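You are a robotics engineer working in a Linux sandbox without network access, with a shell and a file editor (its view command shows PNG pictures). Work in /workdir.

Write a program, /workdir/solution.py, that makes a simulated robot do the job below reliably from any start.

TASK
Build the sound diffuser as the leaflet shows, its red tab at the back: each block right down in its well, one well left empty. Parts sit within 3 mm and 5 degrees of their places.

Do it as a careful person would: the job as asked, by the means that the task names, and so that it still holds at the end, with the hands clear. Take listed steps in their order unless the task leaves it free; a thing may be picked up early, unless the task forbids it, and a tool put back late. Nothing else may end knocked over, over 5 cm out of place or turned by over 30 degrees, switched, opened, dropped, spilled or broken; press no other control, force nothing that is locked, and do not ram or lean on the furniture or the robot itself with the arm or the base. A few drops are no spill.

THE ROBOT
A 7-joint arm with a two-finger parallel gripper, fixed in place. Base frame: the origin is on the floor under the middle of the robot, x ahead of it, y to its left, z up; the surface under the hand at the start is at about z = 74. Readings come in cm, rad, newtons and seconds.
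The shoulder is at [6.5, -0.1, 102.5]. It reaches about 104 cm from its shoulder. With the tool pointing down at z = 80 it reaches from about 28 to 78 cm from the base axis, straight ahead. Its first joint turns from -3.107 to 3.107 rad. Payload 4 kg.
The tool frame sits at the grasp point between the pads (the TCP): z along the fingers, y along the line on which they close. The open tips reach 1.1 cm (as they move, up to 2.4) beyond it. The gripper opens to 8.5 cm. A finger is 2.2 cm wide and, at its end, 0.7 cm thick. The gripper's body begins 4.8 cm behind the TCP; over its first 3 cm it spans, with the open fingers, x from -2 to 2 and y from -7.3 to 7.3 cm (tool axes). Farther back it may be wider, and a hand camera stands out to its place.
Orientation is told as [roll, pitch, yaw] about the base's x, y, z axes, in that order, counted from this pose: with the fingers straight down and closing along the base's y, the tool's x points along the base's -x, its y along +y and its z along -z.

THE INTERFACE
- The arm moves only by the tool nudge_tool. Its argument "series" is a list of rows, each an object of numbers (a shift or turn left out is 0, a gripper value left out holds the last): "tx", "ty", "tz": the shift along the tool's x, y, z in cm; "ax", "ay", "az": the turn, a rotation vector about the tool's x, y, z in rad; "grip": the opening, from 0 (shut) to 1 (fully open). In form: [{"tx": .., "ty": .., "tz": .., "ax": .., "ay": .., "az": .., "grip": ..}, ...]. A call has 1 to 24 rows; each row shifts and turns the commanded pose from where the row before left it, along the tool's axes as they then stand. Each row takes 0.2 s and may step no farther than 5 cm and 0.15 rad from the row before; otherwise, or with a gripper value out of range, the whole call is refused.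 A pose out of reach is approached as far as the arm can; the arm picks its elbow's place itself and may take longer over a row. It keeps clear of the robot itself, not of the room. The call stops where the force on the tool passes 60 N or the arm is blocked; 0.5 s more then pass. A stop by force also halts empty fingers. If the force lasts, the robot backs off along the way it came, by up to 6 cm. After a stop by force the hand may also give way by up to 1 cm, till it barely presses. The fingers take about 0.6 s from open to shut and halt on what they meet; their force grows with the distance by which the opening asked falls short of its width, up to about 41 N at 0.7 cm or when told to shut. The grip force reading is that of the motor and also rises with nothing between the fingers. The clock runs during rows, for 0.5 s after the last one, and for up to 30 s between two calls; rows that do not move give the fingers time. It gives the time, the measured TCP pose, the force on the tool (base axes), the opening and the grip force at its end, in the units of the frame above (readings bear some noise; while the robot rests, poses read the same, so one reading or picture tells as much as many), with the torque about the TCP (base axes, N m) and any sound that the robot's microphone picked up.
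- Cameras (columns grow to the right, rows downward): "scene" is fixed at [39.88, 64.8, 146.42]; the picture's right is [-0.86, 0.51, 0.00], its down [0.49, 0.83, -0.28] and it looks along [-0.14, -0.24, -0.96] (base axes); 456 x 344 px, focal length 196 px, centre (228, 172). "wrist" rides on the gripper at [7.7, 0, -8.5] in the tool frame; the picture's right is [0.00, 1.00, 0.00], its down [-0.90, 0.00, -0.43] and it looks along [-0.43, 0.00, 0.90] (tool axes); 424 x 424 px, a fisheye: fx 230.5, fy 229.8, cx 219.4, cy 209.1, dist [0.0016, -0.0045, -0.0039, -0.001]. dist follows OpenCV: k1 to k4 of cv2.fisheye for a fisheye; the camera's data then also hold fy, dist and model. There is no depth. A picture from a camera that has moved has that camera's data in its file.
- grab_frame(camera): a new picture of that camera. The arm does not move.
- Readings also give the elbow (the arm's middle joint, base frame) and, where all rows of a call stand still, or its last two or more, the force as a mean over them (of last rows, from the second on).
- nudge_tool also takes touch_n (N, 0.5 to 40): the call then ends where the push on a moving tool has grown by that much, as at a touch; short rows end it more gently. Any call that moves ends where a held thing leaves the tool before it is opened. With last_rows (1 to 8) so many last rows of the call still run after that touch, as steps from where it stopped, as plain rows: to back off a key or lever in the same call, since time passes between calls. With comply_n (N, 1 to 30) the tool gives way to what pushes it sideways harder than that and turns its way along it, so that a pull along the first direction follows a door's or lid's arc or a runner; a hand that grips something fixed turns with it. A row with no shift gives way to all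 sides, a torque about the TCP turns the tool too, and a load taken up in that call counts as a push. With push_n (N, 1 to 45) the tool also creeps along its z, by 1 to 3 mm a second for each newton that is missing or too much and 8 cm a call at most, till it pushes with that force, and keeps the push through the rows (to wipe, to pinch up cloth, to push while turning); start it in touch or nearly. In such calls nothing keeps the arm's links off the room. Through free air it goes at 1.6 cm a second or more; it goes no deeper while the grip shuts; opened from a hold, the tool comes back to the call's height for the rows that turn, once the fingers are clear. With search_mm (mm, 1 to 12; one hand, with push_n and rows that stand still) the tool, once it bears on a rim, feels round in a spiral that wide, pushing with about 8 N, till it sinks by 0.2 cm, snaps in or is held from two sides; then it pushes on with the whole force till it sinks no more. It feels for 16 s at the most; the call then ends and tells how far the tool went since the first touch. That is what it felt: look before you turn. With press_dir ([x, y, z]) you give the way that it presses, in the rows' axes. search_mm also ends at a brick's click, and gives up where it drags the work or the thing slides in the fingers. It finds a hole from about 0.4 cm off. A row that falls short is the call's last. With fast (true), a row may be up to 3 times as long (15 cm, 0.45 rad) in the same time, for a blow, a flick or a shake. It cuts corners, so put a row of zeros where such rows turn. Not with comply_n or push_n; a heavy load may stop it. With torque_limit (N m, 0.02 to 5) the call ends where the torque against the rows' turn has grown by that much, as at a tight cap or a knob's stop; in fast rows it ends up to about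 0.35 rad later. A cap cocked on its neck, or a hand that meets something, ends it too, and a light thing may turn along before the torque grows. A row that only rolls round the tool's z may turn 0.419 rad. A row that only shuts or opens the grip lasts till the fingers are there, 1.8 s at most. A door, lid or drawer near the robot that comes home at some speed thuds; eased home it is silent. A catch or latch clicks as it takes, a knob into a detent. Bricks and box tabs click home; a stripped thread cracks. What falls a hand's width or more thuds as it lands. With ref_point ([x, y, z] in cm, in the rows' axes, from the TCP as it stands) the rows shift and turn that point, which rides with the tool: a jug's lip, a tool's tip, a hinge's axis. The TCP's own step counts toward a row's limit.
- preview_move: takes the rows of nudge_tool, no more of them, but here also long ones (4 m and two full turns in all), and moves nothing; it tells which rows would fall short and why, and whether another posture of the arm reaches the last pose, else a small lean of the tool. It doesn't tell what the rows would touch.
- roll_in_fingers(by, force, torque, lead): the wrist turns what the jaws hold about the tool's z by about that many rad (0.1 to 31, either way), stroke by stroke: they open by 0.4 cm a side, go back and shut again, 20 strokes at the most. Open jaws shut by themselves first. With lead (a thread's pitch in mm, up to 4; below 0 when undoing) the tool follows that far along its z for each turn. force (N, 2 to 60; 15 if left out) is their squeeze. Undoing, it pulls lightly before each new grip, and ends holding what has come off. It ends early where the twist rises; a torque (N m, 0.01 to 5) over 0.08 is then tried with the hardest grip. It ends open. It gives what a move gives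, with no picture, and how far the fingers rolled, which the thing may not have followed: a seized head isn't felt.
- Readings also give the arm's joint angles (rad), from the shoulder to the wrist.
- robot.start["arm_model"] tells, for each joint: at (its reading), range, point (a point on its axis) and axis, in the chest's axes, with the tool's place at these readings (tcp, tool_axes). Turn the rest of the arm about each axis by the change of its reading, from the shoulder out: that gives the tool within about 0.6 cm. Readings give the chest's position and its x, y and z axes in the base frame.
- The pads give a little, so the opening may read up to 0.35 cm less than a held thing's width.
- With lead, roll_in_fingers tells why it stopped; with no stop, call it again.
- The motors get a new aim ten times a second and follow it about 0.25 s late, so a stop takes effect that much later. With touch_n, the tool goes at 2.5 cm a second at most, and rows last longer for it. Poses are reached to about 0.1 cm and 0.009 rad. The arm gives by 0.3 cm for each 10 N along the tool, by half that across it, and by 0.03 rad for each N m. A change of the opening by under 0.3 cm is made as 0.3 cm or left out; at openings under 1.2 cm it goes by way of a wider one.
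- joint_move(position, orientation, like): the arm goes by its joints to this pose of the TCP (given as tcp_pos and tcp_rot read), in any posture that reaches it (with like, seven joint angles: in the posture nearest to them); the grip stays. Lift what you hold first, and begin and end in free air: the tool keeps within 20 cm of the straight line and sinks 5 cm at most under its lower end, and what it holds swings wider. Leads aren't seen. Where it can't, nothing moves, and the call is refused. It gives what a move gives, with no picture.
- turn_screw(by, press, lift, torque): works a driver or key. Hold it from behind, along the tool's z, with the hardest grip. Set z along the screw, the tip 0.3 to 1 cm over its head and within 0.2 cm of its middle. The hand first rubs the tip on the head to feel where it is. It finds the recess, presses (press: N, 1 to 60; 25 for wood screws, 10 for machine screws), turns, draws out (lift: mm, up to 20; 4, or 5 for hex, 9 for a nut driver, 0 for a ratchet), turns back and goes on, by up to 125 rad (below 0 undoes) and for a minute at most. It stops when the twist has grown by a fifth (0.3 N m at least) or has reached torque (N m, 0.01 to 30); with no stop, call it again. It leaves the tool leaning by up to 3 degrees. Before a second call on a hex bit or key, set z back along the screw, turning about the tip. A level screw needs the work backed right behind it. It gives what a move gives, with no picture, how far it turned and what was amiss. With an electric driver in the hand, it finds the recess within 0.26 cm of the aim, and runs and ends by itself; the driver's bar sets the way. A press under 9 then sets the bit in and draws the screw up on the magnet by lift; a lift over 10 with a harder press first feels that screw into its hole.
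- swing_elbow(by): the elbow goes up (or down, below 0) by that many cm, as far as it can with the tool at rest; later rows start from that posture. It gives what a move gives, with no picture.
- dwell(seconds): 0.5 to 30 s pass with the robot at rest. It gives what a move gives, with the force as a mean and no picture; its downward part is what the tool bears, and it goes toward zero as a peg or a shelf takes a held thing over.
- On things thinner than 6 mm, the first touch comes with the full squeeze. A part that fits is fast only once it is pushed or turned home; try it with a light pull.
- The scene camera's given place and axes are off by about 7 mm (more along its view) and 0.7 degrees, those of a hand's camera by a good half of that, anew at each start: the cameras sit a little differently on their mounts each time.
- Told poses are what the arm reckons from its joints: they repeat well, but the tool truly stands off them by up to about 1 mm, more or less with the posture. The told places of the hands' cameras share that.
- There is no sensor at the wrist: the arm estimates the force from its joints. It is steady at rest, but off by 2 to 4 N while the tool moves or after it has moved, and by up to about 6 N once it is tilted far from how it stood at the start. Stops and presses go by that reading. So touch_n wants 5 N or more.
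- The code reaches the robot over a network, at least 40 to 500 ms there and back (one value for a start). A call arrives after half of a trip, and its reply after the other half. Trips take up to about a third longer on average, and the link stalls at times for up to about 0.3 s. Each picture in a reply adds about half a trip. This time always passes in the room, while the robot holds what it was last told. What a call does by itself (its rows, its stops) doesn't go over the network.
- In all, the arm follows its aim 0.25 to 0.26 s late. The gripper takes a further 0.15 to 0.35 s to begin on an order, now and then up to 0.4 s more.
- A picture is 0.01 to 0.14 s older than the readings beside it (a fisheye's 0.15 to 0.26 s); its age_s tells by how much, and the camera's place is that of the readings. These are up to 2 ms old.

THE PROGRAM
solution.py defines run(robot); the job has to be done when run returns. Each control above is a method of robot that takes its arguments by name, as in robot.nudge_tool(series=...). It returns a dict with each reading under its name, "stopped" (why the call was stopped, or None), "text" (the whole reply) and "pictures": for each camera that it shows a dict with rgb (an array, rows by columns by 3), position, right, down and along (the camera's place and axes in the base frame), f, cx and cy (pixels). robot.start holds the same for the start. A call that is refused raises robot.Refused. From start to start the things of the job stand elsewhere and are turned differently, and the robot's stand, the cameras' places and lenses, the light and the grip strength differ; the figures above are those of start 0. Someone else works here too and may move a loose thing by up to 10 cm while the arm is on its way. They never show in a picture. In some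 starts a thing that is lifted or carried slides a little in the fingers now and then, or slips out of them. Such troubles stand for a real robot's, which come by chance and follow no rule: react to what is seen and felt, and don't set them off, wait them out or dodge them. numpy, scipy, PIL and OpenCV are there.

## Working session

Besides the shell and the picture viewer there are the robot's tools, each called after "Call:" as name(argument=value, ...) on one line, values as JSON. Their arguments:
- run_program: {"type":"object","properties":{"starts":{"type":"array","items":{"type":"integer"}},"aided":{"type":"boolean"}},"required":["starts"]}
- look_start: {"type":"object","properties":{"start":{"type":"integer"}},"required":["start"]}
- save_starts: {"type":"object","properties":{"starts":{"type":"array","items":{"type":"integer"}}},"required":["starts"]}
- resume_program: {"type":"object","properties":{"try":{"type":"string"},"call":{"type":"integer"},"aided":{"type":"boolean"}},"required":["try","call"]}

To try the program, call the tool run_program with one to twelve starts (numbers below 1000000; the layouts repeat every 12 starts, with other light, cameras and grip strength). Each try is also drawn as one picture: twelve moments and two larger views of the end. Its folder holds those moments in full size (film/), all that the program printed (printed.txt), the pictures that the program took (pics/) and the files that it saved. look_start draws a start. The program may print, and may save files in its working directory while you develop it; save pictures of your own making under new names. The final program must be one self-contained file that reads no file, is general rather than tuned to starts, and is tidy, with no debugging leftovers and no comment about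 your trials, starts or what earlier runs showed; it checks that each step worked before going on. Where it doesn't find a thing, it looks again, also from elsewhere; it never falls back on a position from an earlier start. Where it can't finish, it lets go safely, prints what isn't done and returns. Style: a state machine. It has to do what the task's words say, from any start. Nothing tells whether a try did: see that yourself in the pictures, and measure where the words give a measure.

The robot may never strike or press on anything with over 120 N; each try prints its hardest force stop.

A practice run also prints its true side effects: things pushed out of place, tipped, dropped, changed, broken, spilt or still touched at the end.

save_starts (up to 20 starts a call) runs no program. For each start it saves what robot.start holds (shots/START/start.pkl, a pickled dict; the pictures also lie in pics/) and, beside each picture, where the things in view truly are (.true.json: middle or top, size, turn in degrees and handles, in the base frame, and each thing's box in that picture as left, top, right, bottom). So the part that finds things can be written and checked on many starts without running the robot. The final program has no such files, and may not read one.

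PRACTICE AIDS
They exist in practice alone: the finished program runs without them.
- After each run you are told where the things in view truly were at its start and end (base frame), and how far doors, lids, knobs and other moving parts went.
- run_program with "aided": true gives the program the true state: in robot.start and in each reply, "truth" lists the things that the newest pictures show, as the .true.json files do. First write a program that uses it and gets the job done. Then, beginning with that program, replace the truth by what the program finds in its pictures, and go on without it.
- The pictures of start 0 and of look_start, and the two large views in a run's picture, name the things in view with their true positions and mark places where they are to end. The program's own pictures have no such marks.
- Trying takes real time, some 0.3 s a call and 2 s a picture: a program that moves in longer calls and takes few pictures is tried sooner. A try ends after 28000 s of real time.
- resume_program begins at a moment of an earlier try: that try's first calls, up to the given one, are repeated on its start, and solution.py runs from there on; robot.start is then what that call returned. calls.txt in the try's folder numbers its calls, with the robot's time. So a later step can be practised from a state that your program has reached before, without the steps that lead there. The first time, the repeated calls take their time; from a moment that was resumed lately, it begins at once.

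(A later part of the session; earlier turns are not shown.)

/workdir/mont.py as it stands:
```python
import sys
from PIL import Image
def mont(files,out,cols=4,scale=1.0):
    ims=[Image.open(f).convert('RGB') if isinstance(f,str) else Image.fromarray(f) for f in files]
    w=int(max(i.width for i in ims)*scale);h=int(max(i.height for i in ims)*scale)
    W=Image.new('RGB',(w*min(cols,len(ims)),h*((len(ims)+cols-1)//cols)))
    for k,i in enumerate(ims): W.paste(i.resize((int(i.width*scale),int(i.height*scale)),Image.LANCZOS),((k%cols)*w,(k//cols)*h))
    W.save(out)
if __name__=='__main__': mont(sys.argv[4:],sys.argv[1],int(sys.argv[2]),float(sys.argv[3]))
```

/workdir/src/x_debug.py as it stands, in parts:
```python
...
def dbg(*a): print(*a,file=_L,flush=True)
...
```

```bash
cd /workdir; cat src/e_blocks.py
```

```text
# ---------------------------------------------------------------- the blocks
# Colours against the bench's, as brightness, red over green and green over blue: lit, shaded, and their spread.
LOOKS = {"cream": np.array([(0.22, 0.0, 0.06), (-0.7, 0.13, 0.26), (0.1, 0.035, 0.04)]),
         "orange": np.array([(-0.04, 0.15, 0.55), (-0.93, 0.28, 0.82), (0.2, 0.05, 0.15)]),
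         "teal": np.array([(-0.1, -0.61, -0.21), (-0.98, -0.51, -0.07), (0.2, 0.11, 0.07)]),
         "brown": np.array([(-0.7, 0.12, -0.09), (-1.45, 0.21, 0.1), (0.2, 0.05, 0.06)]),
         "bench": np.array([(0.05, 0.0, -0.01), (-0.5, 0.04, 0.02), (0.08, 0.025, 0.04)])}
FRAME_HALF = np.array([HALF, HALF, RIM - 0.2])
BEVEL = 0.04                                # edges show this much inside the block's measures


class Block:
    """A block: its pose is its middle, with z along its length; well is where it is seated, if it is."""

    def __init__(self, kind, pose, well=None):
        self.kind, self.pose, self.well = kind, pose, well
        self.half = np.array([SIDE, SIDE, HEIGHTS[kind]]) / 2
        self.score, self.shown = 0.0, 0     # how well its edges matched, and how many points of them were in view

    def at(self, pose):
        return Block(self.kind, pose)

    @property
    def upright(self):
        return abs(self.pose.R[2, 2]) > 0.99

    @property
    def top(self):
        return self.pose.p[2] + abs(self.pose.R[2]) @ self.half

    @property
    def bottom(self):
        return 2 * self.pose.p[2] - self.top

    def flat_on(self, height):
        """Whether it stands or lies at about this height on one of its faces."""
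        return abs(self.pose.R[2]).max() > 0.997 and abs(self.bottom - height) < 0.4

    def squared(self, axis):
        """The block turned the least that makes one of its faces square to this axis (0, 1, 2 for x, y, z)."""
        nearest = self.pose.R[:, np.argmax(abs(self.pose.R[axis]))]
        swing = Rotation.align_vectors([np.eye(3)[axis] * np.sign(nearest[axis])], [nearest])[0].as_matrix()
        return self.at(Pose(self.pose.p, swing @ self.pose.R))

    def resting(self, height):
        """The block as it would rest at this height on the face that looks most nearly down."""
        level = self.squared(2)
        return self.at(level.pose.shifted(UP * (height - level.bottom)))

    def clamped(self):
        """The block, given in the tool's axes, as the pads square and centre it."""
        return self.at(Pose(self.pose.p * [1, 0, 1], self.squared(1).pose.R))

    def ways(self):
        """The block, and if it is nearly a cube, its like with the short side along each other axis."""
        count = 3 if np.ptp(self.half) < 0.3 else 1
        return [self.at(Pose(self.pose.p, np.roll(self.pose.R, k, 1))) for k in range(count)]

    @property
    def corners(self):
        return self.pose.out(slab(1, [(1, 1), (1, -1), (-1, -1), (-1, 1)]) * self.half)

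    def distance(self, points):
        """From the points to the block's surface, below zero inside it."""
        return box_distance(abs(self.pose.into(points)) - self.half)

    def overlaps(self, other, depth=0.4):
        inner = np.array(np.meshgrid(*[np.linspace(-h, h, 5) for h in self.half])).reshape(3, -1).T
        return other.distance(self.pose.out(inner)).min() < -depth

    def edges(self, eye, spacing=0.7, grazing=0.12):
        """Points (own axes) on the edges that face the eye, their directions, and which edge each is on."""
        local = self.pose.into(eye)
        facing = lambda axis, sign: (sign * local[axis] - self.half[axis]) / np.linalg.norm(local)
        points, directions, names = [], [], []
        for axis in range(3):
            i, j = (axis + 1) % 3, (axis + 2) % 3
            run = np.linspace(-1, 1, int(2 * self.half[axis] / spacing)) * (self.half[axis] - 0.5)
            for si, sj in ((1, 1), (1, -1), (-1, 1), (-1, -1)):
                if max(facing(i, si), facing(j, sj)) > grazing:
                    line = np.zeros((len(run), 3))
                    line[:, axis], line[:, i], line[:, j] = run, si * (self.half[i] - BEVEL), sj * (self.half[j] - BEVEL)
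                    points.append(line)
                    directions.append(np.tile(np.eye(3)[axis], (len(run), 1)))
                    names.append(np.full(len(run), 4 * axis + 2 * (si > 0) + (sj > 0)))
        return np.vstack(points), np.vstack(directions), np.concatenate(names)

    def face(self, outward, inset=0.8, count=3):
        """A grid of points on the face that looks most nearly this way."""
        along = outward @ self.pose.R
        axis = np.argmax(abs(along))
        grid = np.roll([(a, b, 0) for a, b in product(np.linspace(-1, 1, count), repeat=2)], axis + 1, 1)
        return self.pose.out(grid * (self.half - inset) + np.eye(3)[axis] * self.half * np.sign(along))


SCORE = attrgetter("score")


def behind_box(pose, half, eye, points):
    """Whether a box is in the line of sight to each point."""
    start = pose.into(eye)
    rays = pose.into(points) - start
    rays[abs(rays) < 1e-9] = 1e-9
    a, b = (-half - start) / rays, (half - start) / rays
    enter, leave = np.minimum(a, b).max(-1), np.maximum(a, b).min(-1)
    return (enter < leave) & (enter < 1) & (leave > 0)


def hidden_by(blocks, eye, points, margin=0.15):
    hidden = np.zeros(len(points), bool)
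    for block in blocks:
        hidden |= behind_box(block.pose, block.half + margin, eye, points)
    return hidden


def find_edges(view, block, reach, others=()):
    """Where the block's edges show: points (own axes), pixels, normals, and the misses of all that should."""
    local, directions, _ = block.edges(view.pose.p)
    points = block.pose.out(local)
    offsets = np.arange(-reach - 1.5, reach + 1.51, 0.5)
    pixels, normals, colours, seen = profiles(view, points, directions @ block.pose.R.T, offsets)
    seen &= ~hidden_by(others, view.pose.p, points) & ~behind_box(view.frame, FRAME_HALF, view.pose.p, points)
    shown = 255 * colours ** (1 / GAMMA)
    offsets = offsets[1:-1]
    change, contrast = (np.linalg.norm(c[:, 2:] - c[:, :-2], axis=2) for c in (colours, shown))
    rough, strength = peaks(contrast * np.exp(-0.5 * (offsets / reach) ** 2), offsets)
    shift, _ = peaks(np.where(abs(offsets - rough[:, None]) < 1.6, change, 0.0), offsets)
    found = seen & (strength > 2.5 + 0.03 * shown.mean((1, 2))) & (abs(shift - rough) < 1.0)
    misses = np.where(found, abs(shift), np.inf)[seen]
    return local[found], (pixels + shift[:, None] * normals)[found], normals[found], misses


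def on_level(pose, numbers):
    """The pose shifted along the table and turned about the vertical."""
    return Pose(pose.p + [numbers[0], numbers[1], 0.0], turn(UP * numbers[2]) @ pose.R)


def fit_block(views, block, others=(), reaches=(3, 2), move=on_level, freedom=(1.0, 1.0, 0.3)):
    """The block where its edges match the pictures best; its score is the share of them that do."""
    for reach in reaches:
        found = [find_edges(view, block, reach, others)[:3] for view in views]

        def misses(numbers):
            pose = move(block.pose, numbers)
            return np.concatenate([((view.project(pose.out(local)) - pixels) * normals).sum(1)
                                   for view, (local, pixels, normals) in zip(views, found)])

        still = np.zeros(len(freedom))
        block = block.at(move(block.pose, solve(misses, still, still, freedom, 0.25 * reach)))
    return scored(views, block, others)


def anyhow(pose, numbers):
    return pose.nudged(numbers)


def refit(views, block, others, table, reaches=(3, 2)):
    """The block measured anew: freely if several pictures show it off the bench, else along the level."""
    if len(views) > 1 and not block.flat_on(table):
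        fits = [fit_block(views, way, others, (*reaches, 2), anyhow, [1] * 3 + [0.3] * 3) for way in block.ways()]
        block = max(fits, key=SCORE)
        if not block.flat_on(table):
            return block
    ways = [way.resting(table) for way in block.ways()] if block.flat_on(table) else [block]
    fits = [fit_block(views, way, others, reaches) for way in ways]
    return max(fits, key=lambda fit: fit.score + 0.05 * (fit is fits[0]))


def find_held(view, tool, block, ways, amounts):
    """The held block, shifted along one of the ways between the pads to where the edges across the pads show best."""
    shifts = np.vstack([np.outer(amounts, way) for way in ways])
    across = np.argmax(abs(tool.R[:, 1] @ block.pose.R))
    local, directions, names = block.edges(view.pose.p, 0.35, 0.02)
    local, names = local[directions[:, across] > 0], names[directions[:, across] > 0]
    points = block.pose.out(local) + shifts[:, None]
    _, _, colours, seen = profiles(view, points.reshape(-1, 3), tool.R[:, 1], np.array([-3.6, -1.2, 1.2, 3.6]))
    steps = ([0.5, -1.5, 1.5, -0.5] @ np.log(colours + 0.004) * seen[:, None]).reshape(points.shape)   # blind to shading
    strengths = [np.linalg.norm(steps[:, names == name].mean(1), axis=1) for name in np.unique(names)]
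    scores = np.log(np.add(strengths, 0.03)).mean(0) - 0.33 * np.linalg.norm(shifts, axis=1)
    found = block.at(block.pose.shifted(shifts[scores.argmax()]))
    return found if scored([view], found).score > scored([view], block).score - 0.05 else block


def scored(views, block, others=()):
    misses = np.concatenate([find_edges(view, block, 2, others)[3] for view in views])
    block.shown = len(misses)
    block.score = np.exp(-0.5 * (misses / 0.9) ** 2).sum() / max(len(misses), 15)
    return block


def table_colour(view, frame):
    """The bench's usual colour round the frame in this picture."""
    points = frame.out(level_grid((-26, -26), (13, 26), 0.7, 0.0))
    colours, seen = view.unwarp(points)
    colours = colours[seen & (abs(frame.into(points)[..., :2]).max(-1) > HALF + 2)]
    tint = chroma(colours)
    wood = (tint[:, 0] > 0.03) & (tint[:, 1] > 0.08) & (tint.sum(1) < 0.7) & (colours[:, 1] > np.median(colours[:, 1]) - 0.4)
    return np.median(colours[wood] if wood.sum() > 20 else colours, 0) if len(colours) else np.full(3, 5.0)


def has_colour(views, block, others=()):
    """Whether the block's top face shows its kind's colour nearly all over."""
    points, looks = block.face(UP), []
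    for view in views:
        colours, seen = view.unwarp(points)
        look = tone(colours - view.table)
        look[~seen | hidden_by(others, view.pose.p, points)] = np.nan
        looks.append(look)
    looks = np.array(looks)
    looks = np.nanmedian(looks[:, ~np.isnan(looks[..., 0]).all(0)], 0)
    misses = np.linalg.norm((looks - LOOKS[block.kind][0]) / [0.45, 0.13, 0.18], axis=1)
    return len(misses) >= 3 and np.mean(misses < 1.3) > 0.75


def edge_directions(colours, seen, faint):
    """The edges' direction (as twice its angle) and certainty in an image, and where that could be told."""
    gx, gy = cv2.Sobel(colours, -1, 1, 0, scale=1 / 8), cv2.Sobel(colours, -1, 0, 1, scale=1 / 8)
    xx, yy, xy = (gx * gx).sum(2), (gy * gy).sum(2), (gx * gy).sum(2)
    seen = cv2.erode(seen.astype(np.uint8), None).astype(np.float32)
    return np.dstack([xx - yy, 2 * xy]) * (seen / (xx + yy + faint ** 2))[..., None], seen


def edge_field(views, points):
    """The edges on a level grid, averaged over the pictures."""
    fields, seen = zip(*[edge_directions(*view.unwarp(points), 0.05) for view in views])
    return sum(fields) / np.maximum(sum(seen), min(2, len(views)))[..., None]


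def rectangles(field, step, length, least=0.25):
    """Likely rectangles, a block wide and this long, in an edge field: (score, column, row, angle)."""
    best, angles = np.zeros(field.shape[:2], np.float32), np.zeros(field.shape[:2], np.float32)
    pad = int((length + SIDE) / 2 / step) + 1
    for angle in np.radians(np.arange(0, 90 if length == SIDE else 180, 6)):
        across = np.pad(field @ np.float32([np.cos(2 * angle), np.sin(2 * angle)]), pad)
        a, b = unit(angle)[:2] / step, unit(angle + np.pi / 2)[:2] / step
        sides = []
        for middle, run, sign in ((a * length, b * SIDE, 1), (-a * length, b * SIDE, 1),
                                  (b * SIDE, a * length, -1), (-b * SIDE, a * length, -1)):
            spots = np.round(middle / 2 + np.outer(np.linspace(-0.38, 0.38, 6), run)).astype(int) + pad
            sides.append(sum(across[r:r + len(best), c:c + best.shape[1]] for c, r in spots) * np.float32(sign / 6))
        score = (np.minimum.reduce(sides) + sum(sides) / 4) / 2
        angles[score > best] = angle
        best = np.maximum(best, score)
    rows, cols = np.nonzero((best > least) & (best == cv2.dilate(best, np.ones((9, 9), np.uint8))))
    return list(zip(best[rows, cols], cols, rows, angles[rows, cols]))


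LYING = turn([0, np.pi / 2, 0])


def spot_blocks(views, frame, known=(), step=0.2):
    """The blocks that stand or lie flat on the bench, other than the known ones."""
    guesses = []
    for level in sorted({SIDE, *HEIGHTS.values()}):
        grid = frame.out(level_grid(*BENCH_AREA, step, level))
        field = edge_field(views, grid)
        for kind, height in HEIGHTS.items():
            if level in (height, SIDE):
                axes, length = (np.eye(3), SIDE) if level == height else (LYING, height)
                for score, col, row, angle in rectangles(field, step, length):
                    x, y, z = grid[row, col]
                    block = Block(kind, Pose([x, y, z - level / 2], frame.R @ turn(UP * angle) @ axes))
                    if has_colour(views, block, known):
                        guesses.append((score, block))
    fitted = [fit_block(views, block, known) for _, block in sorted(guesses, key=lambda g: -g[0])[:60]]
    return best_apart(views, fitted, known)


def best_apart(views, guesses, known):
    """The well matching guesses that take no other's room, the best first."""
    blocks = []
    for guess in sorted(guesses, key=lambda b: -b.score):
        others = [*known, *blocks]
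        if guess.score > 0.45 and not any(guess.overlaps(other) for other in others):
            if scored(views, guess, others).score > 0.62:
                blocks.append(guess)
    return blocks
```

```bash
cd /workdir; cat > t34.py <<'E'
import sys,re,glob,numpy as np
for f in sorted(glob.glob(f'runs/{sys.argv[1]}_start*/dbg.txt')):
    L=open(f).read().split('\n'); plan=''
    for i,l in enumerate(L):
        if l.startswith('   plan'): plan=re.sub(r'^ *plan \S+ (\w+).*-> (\S+ \S+).*leans (\[.*?\]).*',r'\1 \2 \3',l)
        if l.startswith('seat_block'):
            j=i+1
            while 'above seat' not in L[j]: j+=1
            B=L[i+1:j]
            if not B: continue
            z=lambda l: float(re.search(r'p=\[\S+ \S+ (\S+)\]',l)[1])
            k=i-1
            while 'p=[' not in L[k]: k-=1
            ab=np.array(re.search(r'\[(.*)\]',L[j])[1].split(),float)
            N=[b for b in B if 'p=[' in b]
            seat=z(N[-1])-ab[2]
            row=lambda l:(re.search(r'row (\d+)',l) or [0,'-'])[1]
            H=[b for b in L[i-8:j] if 'held#' in b]
            s=' | '.join(f"{z(b)-seat:.2f} r{row(b)}"+(' S'+re.sub(r'.*w=\S+','',b)[:70].replace('the tool went since the first touch:','') if 'first touch' in b or 'search' in b or 'sank' in b else '') for b in [L[k]]+N)
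            print(f[13:18].strip('/db'),l.split()[1],plan,'::',s,'::',re.sub(r'.*truth-est','',H[0]).replace('  ',' ') if H else '', '->',L[j+1].split()[0])
E
python3 t34.py 017 | cut -c1-260
```

```text
t12 #313 brown (2, 0) [10. 10.] :: 1.09 r15 | -0.06 r- ::  [ 0.1 -0.17 0.02] tilt 1 -> release
t13 #278 orange (1, 0) [5. 5.] :: 1.17 r16 | -0.01 r21 ::  [ 0.05 -0.06 -0.07] tilt 0 -> release
t13 #548 teal (0, 0) [ 60. -30.] :: 1.31 r13 | 1.23 r11 | 0.81 r- S   [0.07, 0.28, -0.43] | 0.81 r- | 7.36 r- ::  [-0.2  0.15 -0.01] tilt 2 -> align
t13 #560 teal (0, 0) [ 60. -30.] :: 0.76 r24 | 0.75 r10 | 0.67 r- S   [-0.05, 0.12, -0.11] | 0.67 r- | 7.19 r- ::  [-0.57 0.49 0.42] tilt 12 -> align
t13 #572 teal (0, 0) [ 60. -30.] :: 0.64 r24 | 0.62 r10 | 0.52 r- S   [-0.09, 0.39, -0.11] | 0.52 r- ::  [-0.4  0.41 0.47] tilt 10 -> release
t14 #265 brown (3, 3) [0. 0.] :: 1.07 r14 | -0.06 r18 ::  [ 0.14 -0.02 0.11] tilt 1 -> release
t14 #328 brown (1, 1) [5. 5.] :: 1.15 r13 | 0.01 r- ::  [ 0.03 -0.04 0.04] tilt 0 -> release
t15 #161 orange (0, 3) [5. 5.] :: 1.06 r13 | -0.10 r- ::  [-0.13 -0.04 -0.06] tilt 0 -> release
t15 #244 teal (1, 3) [10. 10.] :: 1.13 r14 | 1.14 r9 | -0.09 r3 S stopped in row 3: it sank and bears again, or is held from two sides  ::  [-0.03 -0.1 -0.05] tilt 0 -> release
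t15 #329 brown (1, 1) [15. 15.] :: 0.96 r16 | -0.10 r21 ::  [ 0.05 0.02 -0.08] tilt 0 -> release
t16 #67 cream (2, 1) [0. 0.] :: 1.19 r22 | 0.05 r18 | -0.03 r- S   [0.33, -0.19, -0.04] | -0.03 r- ::  [ 0.01 -0.01 -0.07] tilt 0 -> release
t16 #275 teal (0, 0) [10. 10.] :: 1.20 r15 | 1.18 r12 | -0.01 r3 S stopped in row 3: it sank and bears again, or is held from two sides  ::  [0.07 0.13 0.16] tilt 0 -> release
t16 #339 brown (0, 2) [20. 20.] :: 1.10 r16 | -0.01 r20 ::  [0.04 0.05 0.02] tilt 1 -> release
t17 #103 cream (0, 1) [10. 10.] :: 1.16 r14 | 1.09 r10 | -0.10 r3 S stopped in row 3: it sank and bears again, or is held from two sides  ::  [-0.04 -0.04 -0.05] tilt 0 -> release
t17 #304 brown (0, 2) [15. 15.] :: 1.17 r14 | -0.07 r- ::  [ 0.06 -0.12 -0.03] tilt 1 -> release
t17 #327 brown (1, 1) [25. 25.] :: 1.12 r14 | 0.00 r21 ::  [-0.08 -0.07 0.01] tilt 0 -> release
t18 #104 cream (0, 1) [10. 10.] :: 1.29 r13 | 1.24 r11 | 0.03 r3 S stopped in row 3: it sank and bears again, or is held from two sides  ::  [-0.01 0.09 -0.15] tilt 0 -> release
t18 #165 orange (0, 3) [10. 10.] :: 1.21 r18 | 1.17 r11 | -0.02 r3 S stopped in row 3: it sank and bears again, or is held from two sides  ::  [ 0.01 -0.03 -0.1 ] tilt 0 -> release
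t18 #331 brown (0, 2) [25. 25.] :: 1.05 r15 | -0.03 r19 ::  [ 0.  0.05 -0.11] tilt 0 -> release
t19 #226 orange (1, 0) [-45.  45.] :: 1.58 r13 | 1.47 r9 | 0.42 r- S   [0.26, 0.01, -0.07] stops so fa | 0.42 r- ::  [ 0.02 0.01 -0.3 ] tilt 179 -> release
t19 #268 teal (1, 3) [0. 0.] :: 4.38 r20 | 4.23 r13 | 4.03 r- S   [0.23, -0.53, -0.19] stops so f | 4.02 r- | 8.58 r- ::  [0.01 0.06 0.06] tilt 0 -> align
t19 #277 teal (1, 3) [0. 0.] :: 4.06 r19 | 3.92 r12 | 3.83 r- S   [0.03, 0.51, -0.1] stops so far | 3.82 r- | 8.65 r- ::  [-0.95 -0.88 -1.46] tilt 9 -> align
t19 #362 cream (2, 3) [5. 5.] :: 1.14 r13 | 0.02 r21 ::  [ 0.  -0.01 0.16] tilt 0 -> release
t19 #484 brown (2, 0) [20. 20.] :: 0.79 r21 | 0.78 r10 | 0.74 r- S   [0.06, -0.56, -0.06] stops so f | 0.74 r- | 8.44 r- ::  [-0.11 -0.2 -0.64] tilt 1 -> align
t19 #496 brown (2, 0) [20. 20.] :: 0.97 r12 | 0.89 r14 | -0.37 r3 S stopped in row 3: it sank and bears again, or is held from two sides  ::  [-0.16 0.1 -0.37] tilt 4 -> release
t20 #103 cream (0, 1) [0. 0.] :: 1.16 r14 | 1.10 r10 | -0.07 r- S   [-0.13, 0.08, -0.05] | -0.07 r- ::  [ 0.04 -0.09 -0.01] tilt 0 -> release
t20 #189 orange (0, 3) [0. 0.] :: 1.08 r13 | 1.04 r11 | -0.17 r3 S stopped in row 3: it sank and bears again, or is held from two sides  ::  [ 0.08 -0.1  0.04] tilt 0 -> release
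t21 #106 cream (0, 1) [10. 10.] :: 1.16 r14 | 1.03 r12 | -0.12 r- S   [-0.05, 0.01, -0.07] | -0.12 r- ::  [-0.01 0.09 -0.07] tilt 1 -> release
t21 #152 orange (1, 0) [10. 10.] :: 1.05 r14 | -0.04 r21 ::  [ 0.05 0.08 -0.13] tilt 0 -> release
t21 #254 teal (0, 0) [15. 15.] :: 1.10 r14 | -0.03 r- ::  [ 0.01 0.04 -0.07] tilt 0 -> release
t21 #316 brown (0, 2) [15. 15.] :: 1.07 r14 | -0.09 r- ::  [-0.04 0.09 0.03] tilt 1 -> release
t21 #339 brown (1, 1) [25. 25.] :: 1.00 r16 | 0.97 r11 | -0.20 r3 S stopped in row 3: it sank and bears again, or is held from two sides  ::  [-0.05 0.08 -0.06] tilt 1 -> release
t22 #313 teal (0, 0) [5. 5.] :: 1.02 r16 | 0.01 r- ::  [0.01 0.06 0.09] tilt 0 -> release
t23 #194 orange (0, 3) [15. 15.] :: 1.29 r14 | 1.25 r12 | 0.05 r3 S stopped in row 3: it sank and bears again, or is held from two sides  ::  [-0.05 -0.1 -0.08] tilt 0 -> release
t23 #238 teal (3, 1) [5. 5.] :: 1.17 r14 | 0.01 r- ::  [-0.11 -0.02 -0.1 ] tilt 0 -> release
t23 #280 teal (0, 0) [15. 15.] :: 1.10 r15 | 1.02 r12 | -0.03 r- S   [0.37, -0.15, 0.04] | -0.03 r- ::  [-0.04 0.06 -0.07] tilt 0 -> release
```

```bash
cd /workdir; cat > show.py <<'E'
import sys,re
L=open(f'/workdir/runs/{sys.argv[1]}/dbg.txt').read().split('\n'); lo,hi=map(int,sys.argv[2:4]); n=0
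for l in L:
    m=re.search(r'#(\d+)',l)
    if m: n=int(m[1])
    if lo<=n<=hi and 'merit' not in l and not l.startswith('   frame'): print(re.sub(r' +',' ',l)[:200])
E
python3 show.py 017_start16 70 74; echo; python3 show.py 017_start20 106 110; echo; python3 show.py 017_start21 109 113; echo;  python3 show.py 017_start19 209 293
```

```text
 #70 nudge n=3 t=145.0 p=[41.12, 53.1, 79.43] F=[-3.7, 6.6, 4.9] w=3.79 the tool went since the first touch: [0.33, -0.19, -0.04]
 #71 nudge n=6 t=146.7 p=[41.12, 53.1, 79.43] F=[-4.1, 6.2, 5.8] w=3.79 
 held#72 s 0.81/15 moved [-0. -0. 0.48] truth-est [-0.02 0.03 -0.03] tilt 0
 above seat [ 0.16 -0.07 -0.03]
release #72 cpu 24 real 211
 #73 nudge n=3 t=148.8 p=[41.08, 53.1, 79.43] F=[-0.6, 1.3, -0.7] w=4.89 
 #74 nudge n=6 t=150.6 p=[41.56, 52.5, 82.32] F=[-0.3, -0.1, -3.0] w=4.89 

 #106 nudge n=3 t=210.3 p=[43.52, 56.04, 78.93] F=[4.1, 0.1, 3.1] w=3.8 the tool went since the first touch: [-0.13, 0.08, -0.05]
 #107 nudge n=6 t=212.2 p=[43.51, 56.03, 78.93] F=[3.6, -0.7, 4.1] w=3.8 
 held#108 s 0.40/12 moved [0. 0. 0.] truth-est [ 0.03 -0.08 0.03] tilt 0
 above seat [-0.02 -0.11 -0.07]
release #108 cpu 25 real 289
 #109 nudge n=3 t=214.4 p=[43.51, 56.02, 78.93] F=[1.0, 1.0, -0.3] w=4.87 
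 #110 nudge n=6 t=216.2 p=[43.15, 56.07, 82.05] F=[0.5, 2.2, -0.2] w=4.87 

 #109 nudge n=3 t=223.2 p=[43.27, 62.57, 78.99] F=[-0.4, 1.2, 6.3] w=3.8 the tool went since the first touch: [-0.05, 0.01, -0.07]
 #110 nudge n=6 t=225.1 p=[43.27, 62.56, 78.99] F=[-0.4, 1.1, 6.7] w=3.8 
 held#111 s 0.45/15 moved [0. 0. 0.] truth-est [-0. -0.02 0.04] tilt 0
 above seat [ 0.01 0.03 -0.12]
release #111 cpu 24 real 285
 #112 nudge n=3 t=227.3 p=[43.27, 62.56, 78.99] F=[-0.3, 0.2, 0.4] w=4.89 
 #113 nudge n=6 t=229.2 p=[43.09, 62.41, 81.83] F=[-0.2, -0.4, -0.1] w=4.89 

 #209 swing n=0 t=476.1 p=[27.87, 44.09, 101.17] F=[-0.8, 0.0, 0.3] w=6.89 out of reach, approached as far as the arm can: row 1 stops so far: 2
choose #209 cpu 41 real 507
 plan 9.2 orange [-15. 11. 1.9] tilt 90.0 s 0.80/32 -> (1, 0) leans [-45. 45.] swivel [ 1.5 -0.4] open 6.0
approach #210 cpu 43 real 511
 #211 nudge n=3 t=481.3 p=[27.87, 44.09, 101.17] F=[-0.8, 0.0, 0.4] w=6.01 stops so far: 2
 #212 nudge n=24 t=487.1 p=[16.33, 51.11, 91.34] F=[-2.2, 2.2, -0.9] w=6.01 stops so far: 2
 #213 nudge n=3 t=488.9 p=[16.42, 51.03, 88.77] F=[-2.4, 1.9, 1.0] w=6.01 stops so far: 2
 refit#214 orange [-14.92 10.94 1.9 ] tilt 90.0 s 0.90/41 moved [0.1 0.01 0. ] truth-est [-0.14 -0.06 0.07] tilt 90
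grasp #214 cpu 43 real 518
 #215 nudge n=11 t=494.2 p=[16.41, 51.01, 80.66] F=[-3.0, 2.6, -1.0] w=6.01 stops so far: 2
 #216 nudge n=11 t=497.4 p=[16.41, 51.09, 77.19] F=[-1.7, 3.5, 0.0] w=6.01 stops so far: 2
 #217 nudge n=3 t=499.6 p=[16.36, 51.09, 77.2] F=[-2.5, 3.5, -0.9] w=3.8 stops so far: 2
 held#218 s 0.60/10 moved [ 0.04 -0. -0.04] truth-est [-0.12 -0.06 0.02] tilt 90
carry #218 cpu 43 real 527
 #219 nudge n=24 t=506.3 p=[31.13, 56.47, 85.73] F=[-2.2, 0.1, -0.2] w=3.8 stops so far: 2
 #220 nudge n=2 t=507.7 p=[32.98, 58.49, 85.34] F=[-2.6, 0.8, -1.2] w=3.8 stops so far: 2
align #220 cpu 43 real 536
 held#221 s 0.16/11 moved [-0.08 -0. 0.08] truth-est [ 0.02 0.01 -0.26] tilt 179
 #222 nudge n=3 t=510.1 p=[33.04, 58.26, 85.4] F=[-1.7, 1.7, -0.9] w=3.8 stops so far: 2
 #223 nudge n=7 t=512.5 p=[33.05, 58.27, 83.41] F=[-1.4, 1.0, -0.2] w=3.8 stops so far: 2
align #223 cpu 44 real 541
 held#224 s 0.17/11 moved [-0.08 -0. 0.08] truth-est [ 0.02 0.01 -0.3 ] tilt 179
 #225 nudge n=3 t=514.9 p=[32.93, 58.27, 83.41] F=[-2.2, 0.5, 0.2] w=3.8 stops so far: 2
 #226 nudge n=21 t=518.4 p=[32.95, 58.27, 81.73] F=[-1.4, 1.7, -1.4] w=3.8 stopped in row 13: TOUCH stops so far: 2
seat_block #226 cpu 44 real 548
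 #227 nudge n=21 t=521.3 p=[32.97, 58.25, 81.62] F=[-2.2, 0.4, -1.4] w=3.8 stopped in row 9: TOUCH stops so far: 2
 held#228 s 0.19/11 moved [-0.09 0. 0.08] truth-est [ 0.02 -0. -0.22] tilt 179
 #229 nudge n=3 t=540.3 p=[33.2, 58.35, 80.57] F=[-5.4, 5.4, 3.7] w=3.8 the tool went since the first touch: [0.26, 0.01, -0.07] stops so far: 2
 #230 nudge n=6 t=542.5 p=[33.2, 58.35, 80.57] F=[-5.6, 5.1, 3.7] w=3.8 stops so far: 2
 held#231 s 0.28/10 moved [ 0.06 -0. 0.06] truth-est [ 0.02 -0.17 -0.37] tilt 180
 above seat [ 0.13 -0.02 0.42]
release #231 cpu 44 real 588
 #232 nudge n=3 t=545.7 p=[33.2, 58.35, 80.57] F=[-2.5, 2.6, -1.9] w=4.87 stops so far: 2
 #233 nudge n=6 t=548.0 p=[33.46, 57.98, 83.6] F=[-1.9, 1.0, -1.1] w=4.87 stops so far: 2
 #234 nudge n=12 t=551.4 p=[27.86, 44.07, 101.27] F=[-2.5, 0.6, 0.4] w=4.87 stops so far: 2
 #236 swing n=0 t=553.5 p=[27.87, 44.08, 101.27] F=[-2.4, 0.6, 0.4] w=4.87 out of reach, approached as far as the arm can: row 1 stops so far: 2
choose #236 cpu 44 real 597
 plan 1.6 teal [ -6.3 -13.67 4.1 ] tilt 0.0 s 0.89/63 -> (2, 2) leans [5. 5.] swivel [-0.5 -0.2] open 6.0
approach #237 cpu 44 real 598
 #238 nudge n=3 t=556.4 p=[27.87, 44.08, 101.27] F=[-2.5, 0.6, 0.4] w=5.96 stops so far: 2
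 #239 nudge n=11 t=559.6 p=[42.12, 39.05, 88.72] F=[-0.9, -0.3, 0.8] w=5.96 stops so far: 2
 refit#240 teal [ -6.33 -13.71 4.1 ] tilt 0.0 s 0.92/47 moved [-0.01 -0.05 0. ] truth-est [-0.01 0.04 0.07] tilt 0
grasp #240 cpu 44 real 602
 #241 nudge n=6 t=563.2 p=[42.12, 39.02, 84.93] F=[-0.5, -0.7, 0.9] w=5.96 stops so far: 2
 #242 nudge n=11 t=566.4 p=[42.12, 39.09, 81.46] F=[-1.1, 0.2, -0.2] w=5.96 stops so far: 2
 #243 nudge n=3 t=568.5 p=[42.17, 39.02, 81.43] F=[-0.3, -0.3, 1.1] w=3.8 stops so far: 2
 held#244 s 0.74/29 moved [ 0.1 -0. 0.01] truth-est [-0.06 0.01 0.1 ] tilt 0
carry #244 cpu 44 real 610
 #245 nudge n=13 t=573.0 p=[36.92, 50.08, 89.91] F=[-0.6, 0.4, 0.2] w=3.8 stops so far: 2
align #245 cpu 44 real 614
 held#246 s 0.60/29 moved [0. 0. 0.] truth-est [-0. -0.01 0.15] tilt 0
 #247 nudge n=3 t=575.4 p=[37.22, 50.04, 89.92] F=[-1.1, -0.2, 0.2] w=3.8 stops so far: 2
 #248 nudge n=15 t=579.5 p=[37.23, 50.02, 85.6] F=[-0.3, 0.4, -0.4] w=3.8 stops so far: 2
align #248 cpu 44 real 622
 held#249 s 0.62/29 moved [0. 0. 0.] truth-est [-0.07 0.05 0.1 ] tilt 0
 #250 nudge n=3 t=581.9 p=[37.1, 49.96, 85.61] F=[-0.7, 0.0, -0.4] w=3.8 stops so far: 2
 #251 nudge n=22 t=587.1 p=[37.06, 50.0, 82.32] F=[-2.1, 2.2, 0.1] w=3.8 stopped in row 21: TOUCH stops so far: 2
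seat_block #251 cpu 44 real 633
 above seat [ 0.01 -0.02 -0.01]
release #251 cpu 44 real 633
 #252 nudge n=3 t=589.1 p=[37.08, 49.95, 82.28] F=[-0.7, -0.8, -0.6] w=4.87 stops so far: 2
 #253 nudge n=6 t=591.4 p=[37.15, 50.0, 85.82] F=[-1.3, -0.2, -0.7] w=4.87 stops so far: 2
 #254 nudge n=12 t=594.9 p=[27.76, 43.97, 101.12] F=[-2.7, 0.9, 0.5] w=4.87 stops so far: 2
 #256 swing n=0 t=597.0 p=[27.77, 43.97, 101.12] F=[-2.7, 0.8, 0.6] w=4.87 out of reach, approached as far as the arm can: row 1 stops so far: 2
choose #256 cpu 44 real 641
 plan 1.8 teal [-15.24 -15.28 4.1 ] tilt 0.0 s 0.77/47 -> (1, 3) leans [0. 0.] swivel [-0. -0.1] open 6.0
approach #257 cpu 45 real 641
 #258 nudge n=3 t=599.8 p=[27.77, 43.97, 101.12] F=[-2.6, 0.8, 0.6] w=6.01 stops so far: 2
 #259 nudge n=11 t=603.0 p=[36.97, 31.69, 88.74] F=[-0.8, -0.6, 0.3] w=6.01 stops so far: 2
 refit#260 teal [-15.23 -15.33 4.1 ] tilt 0.0 s 0.93/47 moved [ 0.04 -0.03 0. ] truth-est [-0.06 0.07 0.07] tilt 0
grasp #260 cpu 45 real 646
 #261 nudge n=6 t=606.6 p=[37.08, 31.59, 84.81] F=[0.5, -0.5, 0.6] w=6.01 stops so far: 2
 #262 nudge n=11 t=609.8 p=[37.09, 31.64, 81.29] F=[-0.6, 0.0, 0.5] w=6.01 stops so far: 2
 #263 nudge n=3 t=612.1 p=[37.1, 31.67, 81.33] F=[-0.7, 0.0, 0.3] w=3.8 stops so far: 2
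 held#264 s 0.72/29 moved [0. 0. 0.] truth-est [0.01 0.06 0.06] tilt 0
carry #264 cpu 45 real 653
 #265 nudge n=16 t=617.1 p=[43.09, 50.22, 92.16] F=[-0.7, -0.5, -0.6] w=3.8 stops so far: 2
align #265 cpu 45 real 658
 held#266 s 0.25/30 moved [-0. -0. 0.68] truth-est [-0.64 -0.56 -1.12] tilt 1
 #267 nudge n=3 t=619.6 p=[43.42, 50.15, 92.17] F=[-1.1, 0.0, 0.0] w=3.8 stops so far: 2
 #268 nudge n=21 t=624.6 p=[43.49, 50.24, 87.41] F=[0.0, -1.0, 1.1] w=3.8 stopped in row 20: TOUCH stops so far: 2
seat_block #268 cpu 45 real 665
 #269 nudge n=21 t=628.4 p=[43.57, 50.27, 87.26] F=[-0.6, -0.6, 0.7] w=3.8 stopped in row 13: TOUCH stops so far: 2
 held#270 s 0.37/31 moved [-0.01 0. 1. ] truth-est [-0.78 -0.65 -0.64] tilt 4
 #271 nudge n=3 t=646.7 p=[43.72, 49.67, 87.06] F=[1.4, 2.2, 7.2] w=3.8 the tool went since the first touch: [0.23, -0.53, -0.19] stops so far: 2
 #272 nudge n=6 t=648.9 p=[43.7, 49.66, 87.05] F=[1.2, 2.1, 7.3] w=3.8 stops so far: 2
 held#273 s 0.44/31 moved [-0.01 -0. 0.8 ] truth-est [-0.83 -0.86 -0.75] tilt 8
 #274 nudge n=4 t=651.6 p=[43.65, 49.5, 91.61] F=[-0.9, -0.4, -1.7] w=3.8 stops so far: 2
 above seat [ 0.31 -0.59 8.58]
align #274 cpu 45 real 706
 held#275 s 0.33/29 moved [0. 0. 0.] truth-est [-0.95 -0.88 -1.46] tilt 9
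 #276 nudge n=3 t=654.0 p=[43.36, 50.1, 91.56] F=[-0.8, -0.2, -0.4] w=3.8 stops so far: 2
 #277 nudge n=21 t=658.8 p=[43.43, 50.07, 87.05] F=[-0.5, -0.7, 1.4] w=3.8 stopped in row 19: TOUCH stops so far: 2
seat_block #277 cpu 45 real 718
 #278 nudge n=21 t=662.2 p=[43.47, 50.17, 86.91] F=[-0.6, 0.2, 0.8] w=3.8 stopped in row 12: TOUCH stops so far: 2
 held#279 s 0.35/31 moved [-0. 0. 0.8] truth-est [-0.98 -0.94 -0.61] tilt 11
 #280 nudge n=3 t=680.7 p=[43.48, 50.68, 86.82] F=[-2.6, 1.1, 7.6] w=3.8 the tool went since the first touch: [0.03, 0.51, -0.1] stops so far: 2
 #281 nudge n=6 t=682.8 p=[43.52, 50.66, 86.81] F=[-2.1, 1.1, 7.5] w=3.8 stops so far: 2
 held#282 s 0.28/31 moved [-0. 0. 0.76] truth-est [-1.11 -0.94 -0.55] tilt 13
 #283 nudge n=4 t=685.6 p=[43.58, 50.51, 91.64] F=[-0.8, -0.2, -1.3] w=3.8 stops so far: 2
 above seat [0.26 0.4 8.65]
align #283 cpu 45 real 761
 held#284 s 0.08/31 moved [-0. -0. 0.88] truth-est [-1.09 -1. -0.49] tilt 13
put_aside #284 cpu 45 real 763
carry #284 cpu 45 real 763
 #285 nudge n=16 t=690.7 p=[42.66, 34.91, 84.02] F=[-0.1, -0.7, -0.3] w=3.8 stops so far: 2
align #285 cpu 45 real 769
 held#286 s 0.07/31 moved [ 0. -0. 0.88] truth-est [-0.98 -0.93 -0.43] tilt 13
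 #287 nudge n=3 t=693.1 p=[42.79, 34.85, 84.02] F=[-0.3, -1.0, -0.6] w=3.8 stops so far: 2
 #288 nudge n=15 t=696.0 p=[42.81, 34.87, 83.03] F=[0.3, -0.9, 0.6] w=3.8 stopped in row 9: TOUCH stops so far: 2
seat_block #288 cpu 45 real 774
 above seat [ 0.12 -0.01 0.82]
release #288 cpu 45 real 774
 #289 nudge n=3 t=698.1 p=[42.82, 34.86, 83.04] F=[-0.2, -0.3, -0.2] w=4.87 stops so far: 2
 #290 nudge n=6 t=700.3 p=[42.79, 34.9, 86.49] F=[-0.5, -1.2, 0.0] w=4.87 stops so far: 2
 #291 nudge n=13 t=704.0 p=[27.78, 44.06, 101.23] F=[0.2, 0.2, 0.2] w=4.87 stops so far: 2
 #293 swing n=0 t=705.9 p=[27.78, 44.06, 101.23] F=[0.2, 0.2, 0.1] w=4.87 out of reach, approached as far as the arm can: row 1 stops so far: 2
take_stock #293 cpu 45 real 781
 c*0.75 c*0.76 c*0.82 o*0.78 o*0.72 o*0.60 t*0.61 b0.85 t0.85 b0.84 b0.84 t0.83 b0.80 t0.87 missing ['cream'] calm False
```

```bash
cd /workdir; cat t30.py; cat dev.py; cat t25.py; ls runs | tr '\n' ' '; cat exp3.py | head -40
```

```text
from dev import *
np.set_printoptions(suppress=True,precision=2,linewidth=200)
E={0:[]}
for run in sorted(sum((glob.glob(f'runs/{a}*') for a in sys.argv[1:]),[])):
    run=run[5:]; d,a=runlog(run); taken=None; P=d['pics']
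    for k,p in enumerate(P):
        if p['state'] not in('grasp','align') or p['held'] is None or abs(p['width']-3.8)>.3: continue
        v=pview(p,a)
        if p['state']=='grasp':
            h=Block(p['held'][0],Pose(*p['held'][1:3])).clamped(); f=find_held(v,v.tool,h.at(v.tool@h.pose),[np.cross(v.tool.R[:,1],UP)],np.arange(-.4,.41,.02))
            taken=f.at(v.tool.inverse()@f.pose); g=v.tool; continue
        prior=taken.at(v.tool@taken.pose); T=tblocks(p)
        if not T: continue
        b,t=min(T,key=lambda bt:np.linalg.norm(bt[0].pose.p-prior.pose.p)); e0=b.pose.p-prior.pose.p; es=[]
        if np.linalg.norm(e0)>3: continue
        for m,ways in enumerate(([-UP,v.tool.R[:,2],-v.tool.R@g.R[2]],)):
            f=find_held(v,v.tool,prior,ways,np.arange(0,2.6,.04)); e=b.pose.p-f.pose.p; es.append([e@unit(heading_and_lean(v.tool.R)[0]),e[2],f.score]); E[m].append(es[-1])
        if abs(np.array(es)[:,:2]).max()>.3: print(run,p['call'],f.kind,'lean %.0f'%np.degrees(heading_and_lean(v.tool.R)[1]),'slide %.2f'%e0[2],np.array(es).ravel(),f.shown)
for m in E: print(len(E[m]),np.percentile(abs(np.array(E[m])[:,:2]),[50,90,97],axis=0).T)
import sys,pickle,time,glob,os
from PIL import Image
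from mont import mont
for f in sorted(glob.glob('/workdir/src/[a-w]_*.py')): exec(compile(open(f).read(),f,'exec'))
class FakeRobot:
    def __init__(s,start): s.start=start
def load(i,run='006'):
    d=pickle.load(open(f'/workdir/runs/{run}_start{i}/log.pkl','rb'))
    return d,Arm(FakeRobot(d['start']))
def draw(view,segs,scale=2,img=None,col=(0,255,0),gain=1):
    if img is None: img=cv2.resize(np.clip(view.rgb*float(gain),0,255).astype(np.uint8),None,fx=scale,fy=scale,interpolation=cv2.INTER_CUBIC)
    for a,b in segs:
        P=np.linspace(a,b,8); uv=(view.project(P)+.5)*scale-.5
        cv2.polylines(img,[(uv*16).round().astype(np.int32)],False,col,1,cv2.LINE_AA,4)
    return img
def hull_segs(c):
    n=len(c)//2
    return [(c[i+k*n],c[(i+1)%n+k*n]) for k in(0,1) for i in range(n)]+[(c[i],c[i+n]) for i in range(n)]
import json
def truth(i):
    T=json.load(open(f'/workdir/shots/{i}/pics/000_scene.true.json'))['things']
    return [(min(HEIGHTS,key=lambda k:abs(HEIGHTS[k]-t['size'][2])),flat_pose(*t['centre'],np.radians(t['yaw']))) for t in T if t['name']=='diffuser block']
def views(i):
    C=pickle.load(open('/workdir/calib.pkl','rb'))[i]
    d,a=load(i); V=[View(x['pic']) for x in d['views']]
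    for v in V: mask_hand(v,a.mount,8.53); v.pose=v.told.nudged(C[:6]); v.frame=flat_pose(*C[6:10])
    return V,flat_pose(*C[6:10]),a
def box_segs(b,eye=None):
    S=[]
    for ax in range(3):
        i,j=(ax+1)%3,(ax+2)%3
        for si in(1,-1):
            for sj in(1,-1):
                if eye is not None:
                    l=b.pose.into(eye)
                    if si*l[i]<b.half[i] and sj*l[j]<b.half[j]: continue
                p=np.zeros((2,3)); p[:,ax]=[-1,1]; p[:,i]=si; p[:,j]=sj
                S.append(b.pose.out(p*b.half))
    return S
def show_edges(v,B,scale=4,reach=2,**k):
    im=draw(v,[s for b in B for s in box_segs(b,v.pose.p)],scale)
    for b in B:
        for u in find_edges(v,b,reach,[o for o in B if o is not b],**k)[1]: cv2.circle(im,(((u+.5)*scale-.5)*16).round().astype(int).tolist(),20,(255,0,255),-1,cv2.LINE_AA,4)
    return im
def runlog(run):
    d=pickle.load(open(f'/workdir/runs/{run}/log.pkl','rb')); a=Arm(FakeRobot(d['start']))
    return d,a
def pview(p,a):
    v=View(p['pic']); v.pose=v.told.nudged(p['error']); mask_hand(v,a.mount.nudged(p['error']),p['width'])
    if p['frame']: v.frame=Pose(*p['frame']); v.table=table_colour(v,v.frame)
    v.tool=v.told@a.mount.inverse()
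    return v
def tblocks(p):
    out=[]
    for t in p['truth'] or []:
        if t['name']=='diffuser block':
            k=min(HEIGHTS,key=lambda k:abs(HEIGHTS[k]-t['size'][2]))
            out.append((Block(k,flat_pose(*t['centre'],np.radians(t['yaw']))),t))
    return out

def B(t): return None if t is None else Block(t[0],Pose(t[1],t[2]),t[3])
def room_of(run,F):
    h,inl=pickle.load(open(f'/workdir/runs/{run}/room.pkl','rb')); i,j=np.nonzero(h>0)
    r=Room(F,np.c_[i*.5-60,j*.5-60,h[i,j]],FRAME_CORNERS); r.inland=inl; return r
from dev import *
import re
np.set_printoptions(suppress=True,precision=2,linewidth=200)
PAT=[r.split() for r in ("teal cream brown orange","orange brown - teal","brown cream teal cream","cream teal orange brown")]
def job_at(run,call):
    "job with the state of the first picture after this call"
    d,a=runlog(run); p=next(p for p in d['pics'] if p['call']>=call)
    j=Job(FakeRobot(d['start'])); F=j.frame=Pose(*p['frame']); j.error=p['error']; j.room=room_of(run,F); j.planner=Planner(j.arm,j.room)
    j.blocks=[B(b) for b in p['blocks']]
    j.goals=[Block(PAT[r][c],F@flat_pose((1.5-r)*PITCH,(1.5-c)*PITCH,FLOOR+HEIGHTS[PAT[r][c]]/2,0),(r,c)) for r in range(4) for c in range(4) if PAT[r][c]!='-']
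    j.arm.pose=Pose(F.out([-9,0,33]),tool_axes(F.heading,.38))
    return j
def wj(a,pose):
    wrist = pose.p - a.hand_length * pose.R[:, 2] - a.shoulder
    far = np.linalg.norm(wrist)
    corner = np.arccos(np.clip((far ** 2 + a.fore ** 2 - a.upper ** 2) / (2 * far * a.fore), -1, 1))
    slope = np.arcsin(wrist[2] / far) - corner; b=np.arctan2(wrist[1], wrist[0])
    f = unit(b) * np.cos(slope) + UP * np.sin(slope); l=unit(b+np.pi/2)
    ax=np.cross(f,pose.R[:,2]); ax/=np.linalg.norm(ax)
    return np.array([np.arctan2(np.cross(l,ax)@f,l@ax),np.arccos(f@pose.R[:,2]),np.arctan2(-ax@pose.R[:,0],-ax@pose.R[:,1])])
if __name__=='__main__':
    j=job_at('015_start0',200); a=j.arm
    print(wj(a,Arm(j.robot).pose),j.robot.start['joint angles'])
    for e in j.errands('cream'):
        for k,p in enumerate(islice(j.planner.plans(e,j.blocks),200)):
            h=j.planner.hover(p.grip,j.blocks); ac=j.planner.flight(a.pose,h,j.blocks)[1]
            if k<6 or k%20==0: print(k,'%.1f'%p.cost,np.degrees([heading_and_lean(q.R)[1] for q in(p.grip,p.there)]).round(),np.round([a.swivel(q) for q in(p.grip,p.there)],1),'z',np.array([ac[-1].p[2],h.p[2],p.grip.p[2]])-74,wj(a,ac[-1]),wj(a,h),wj(a,p.grip),wj(a,p.there))
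        print('--')
002_start1 003_start2 004_start2 005_start3 006_start0 006_start1 006_start10 006_start11 006_start2 006_start3 006_start4 006_start5 006_start6 006_start7 006_start8 006_start9 007_start2 008_start0 008_start1 008_start3 008_start4 008_start5 008_start6 009_start1 010_start1 011_start1 012_start5 013_start1 014_start4 014_start6 015_start0 015_start11 015_start7 015_start9 016_start1 016_start2 016_start3 016_start5 017_start12 017_start13 017_start14 017_start15 017_start16 017_start17 017_start18 017_start19 017_start20 017_start21 017_start22 017_start23 import numpy as np
from scipy.spatial.transform import Rotation as Ro
W=WIDTH; STEP=STEPSIZE
def run(robot):
    def R(r): return Ro.from_euler('xyz',r['tcp_rot']).as_matrix()*[-1,1,-1]
    r=robot.nudge_tool(series=[{'grip':W/8.5}]*3); print(r['gripper_width'],r['gripper_force'])
    def go(r,ps,**k):
        rows=[];b=np.array(r['tcp_pos'])
        for p in ps:
            rows.append(dict(zip(('tx','ty','tz'),map(float,(p-b)@R(r))))); b=p
        return robot.nudge_tool(series=rows,**k)
    b=np.array(r['tcp_pos']); top=np.r_[b[:2],89.2]; end=np.array([41,47,89.2])
    P=list(np.linspace(b,top,int(np.linalg.norm(top-b)/STEP)+2)[1:])+list(np.linspace(top,end,int(np.linalg.norm(end-top)/STEP)+2)[1:])
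    for i in range(0,len(P),24):
        r=go(r,P[i:i+24]); print(r['time_s'],r['tcp_pos'],r['gripper_width'],r['gripper_force'],r['stopped'],[l for l in r['text'].split('\n') if 'heard' in l])
        if r['stopped']: break
    for k in range(2):
        o=robot.grab_frame(camera='scene')
        print([(t['centre'],t['tilt']) for t in o['truth'] if t['size'][2]==5.8])
```

```bash
cd /workdir; cat runs/017_start*/dbg.txt | grep "held#" | python3 -c "
import sys,re,numpy as np
R=[]
for l in sys.stdin:
    m=re.search(r's (\S+)/(\d+).*truth-est \[(.*)\] tilt (\d+)',l)
    if m:
        e=np.array(m[3].split(),float); t=int(m[4]); t=min(t%90,90-t%90)
        R.append((float(m[1]),int(m[2]),np.hypot(*e[:2]),abs(e[2]),t))
R=np.array(R); print(len(R))
for lo,hi in ((0,.18),(.18,.3),(.3,.4),(.4,.5),(.5,.6),(.6,1.1)):
  for a,b in ((0,18),(18,25),(25,999)):
    S=R[(R[:,0]>=lo)&(R[:,0]<hi)&(R[:,1]>=a)&(R[:,1]<b)]
    if len(S): print(lo,hi,'shown',a,b,'n',len(S),'bad xy>.3:',(S[:,2]>.3).sum(),'z>.4',(S[:,3]>.4).sum(),'tilt>4',(S[:,4]>4).sum())
"
```

```text
599
0 0.18 shown 0 18 n 2 bad xy>.3: 0 z>.4 0 tilt>4 0
0 0.18 shown 25 999 n 5 bad xy>.3: 5 z>.4 4 tilt>4 5
0.18 0.3 shown 0 18 n 9 bad xy>.3: 0 z>.4 2 tilt>4 0
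0.18 0.3 shown 18 25 n 3 bad xy>.3: 3 z>.4 1 tilt>4 3
0.18 0.3 shown 25 999 n 3 bad xy>.3: 2 z>.4 3 tilt>4 1
0.3 0.4 shown 0 18 n 16 bad xy>.3: 0 z>.4 2 tilt>4 1
0.3 0.4 shown 18 25 n 1 bad xy>.3: 0 z>.4 0 tilt>4 0
0.3 0.4 shown 25 999 n 7 bad xy>.3: 6 z>.4 5 tilt>4 4
0.4 0.5 shown 0 18 n 12 bad xy>.3: 0 z>.4 1 tilt>4 0
0.4 0.5 shown 18 25 n 7 bad xy>.3: 0 z>.4 0 tilt>4 0
0.4 0.5 shown 25 999 n 6 bad xy>.3: 3 z>.4 3 tilt>4 3
0.5 0.6 shown 0 18 n 19 bad xy>.3: 0 z>.4 1 tilt>4 1
0.5 0.6 shown 18 25 n 33 bad xy>.3: 0 z>.4 1 tilt>4 1
0.5 0.6 shown 25 999 n 24 bad xy>.3: 0 z>.4 0 tilt>4 0
0.6 1.1 shown 0 18 n 7 bad xy>.3: 0 z>.4 0 tilt>4 1
0.6 1.1 shown 18 25 n 172 bad xy>.3: 0 z>.4 0 tilt>4 1
0.6 1.1 shown 25 999 n 273 bad xy>.3: 0 z>.4 0 tilt>4 0
```

```bash
cd /workdir; cat > solution.py <<'E'
import numpy as np
from scipy.spatial.transform import Rotation as Ro
def run(robot):
    def R(r): return Ro.from_euler('xyz',r['tcp_rot']).as_matrix()*[-1,1,-1]
    def say(t,r): print(t,r['time_s'],r['tcp_pos'],r['contact_force'],r['gripper_width'],str(r['stopped'])[:60]); return r
    def rows(r,dz,n): return [dict(zip(('tx','ty','tz'),map(float,np.array([0,0,dz])@R(r))))]*n
    r=say('start',robot.start)
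    r=say('press',robot.nudge_tool(series=[{}]*3,push_n=12,press_dir=(-R(r)[2]).tolist()))
    r=say('up',robot.nudge_tool(series=rows(r,.1,3)))
    r=say('search',robot.nudge_tool(series=[{}]*3,push_n=12,search_mm=8,press_dir=(-R(r)[2]).tolist()))
    r=say('reset',robot.nudge_tool(series=rows(r,-.1,10),touch_n=5))
    r=say('open',robot.nudge_tool(series=[{'grip':4.9/8.5},{},{}]))
    r=say('rise 3.5',robot.nudge_tool(series=rows(r,.7,5)))
E
```

```text
(no output)
```

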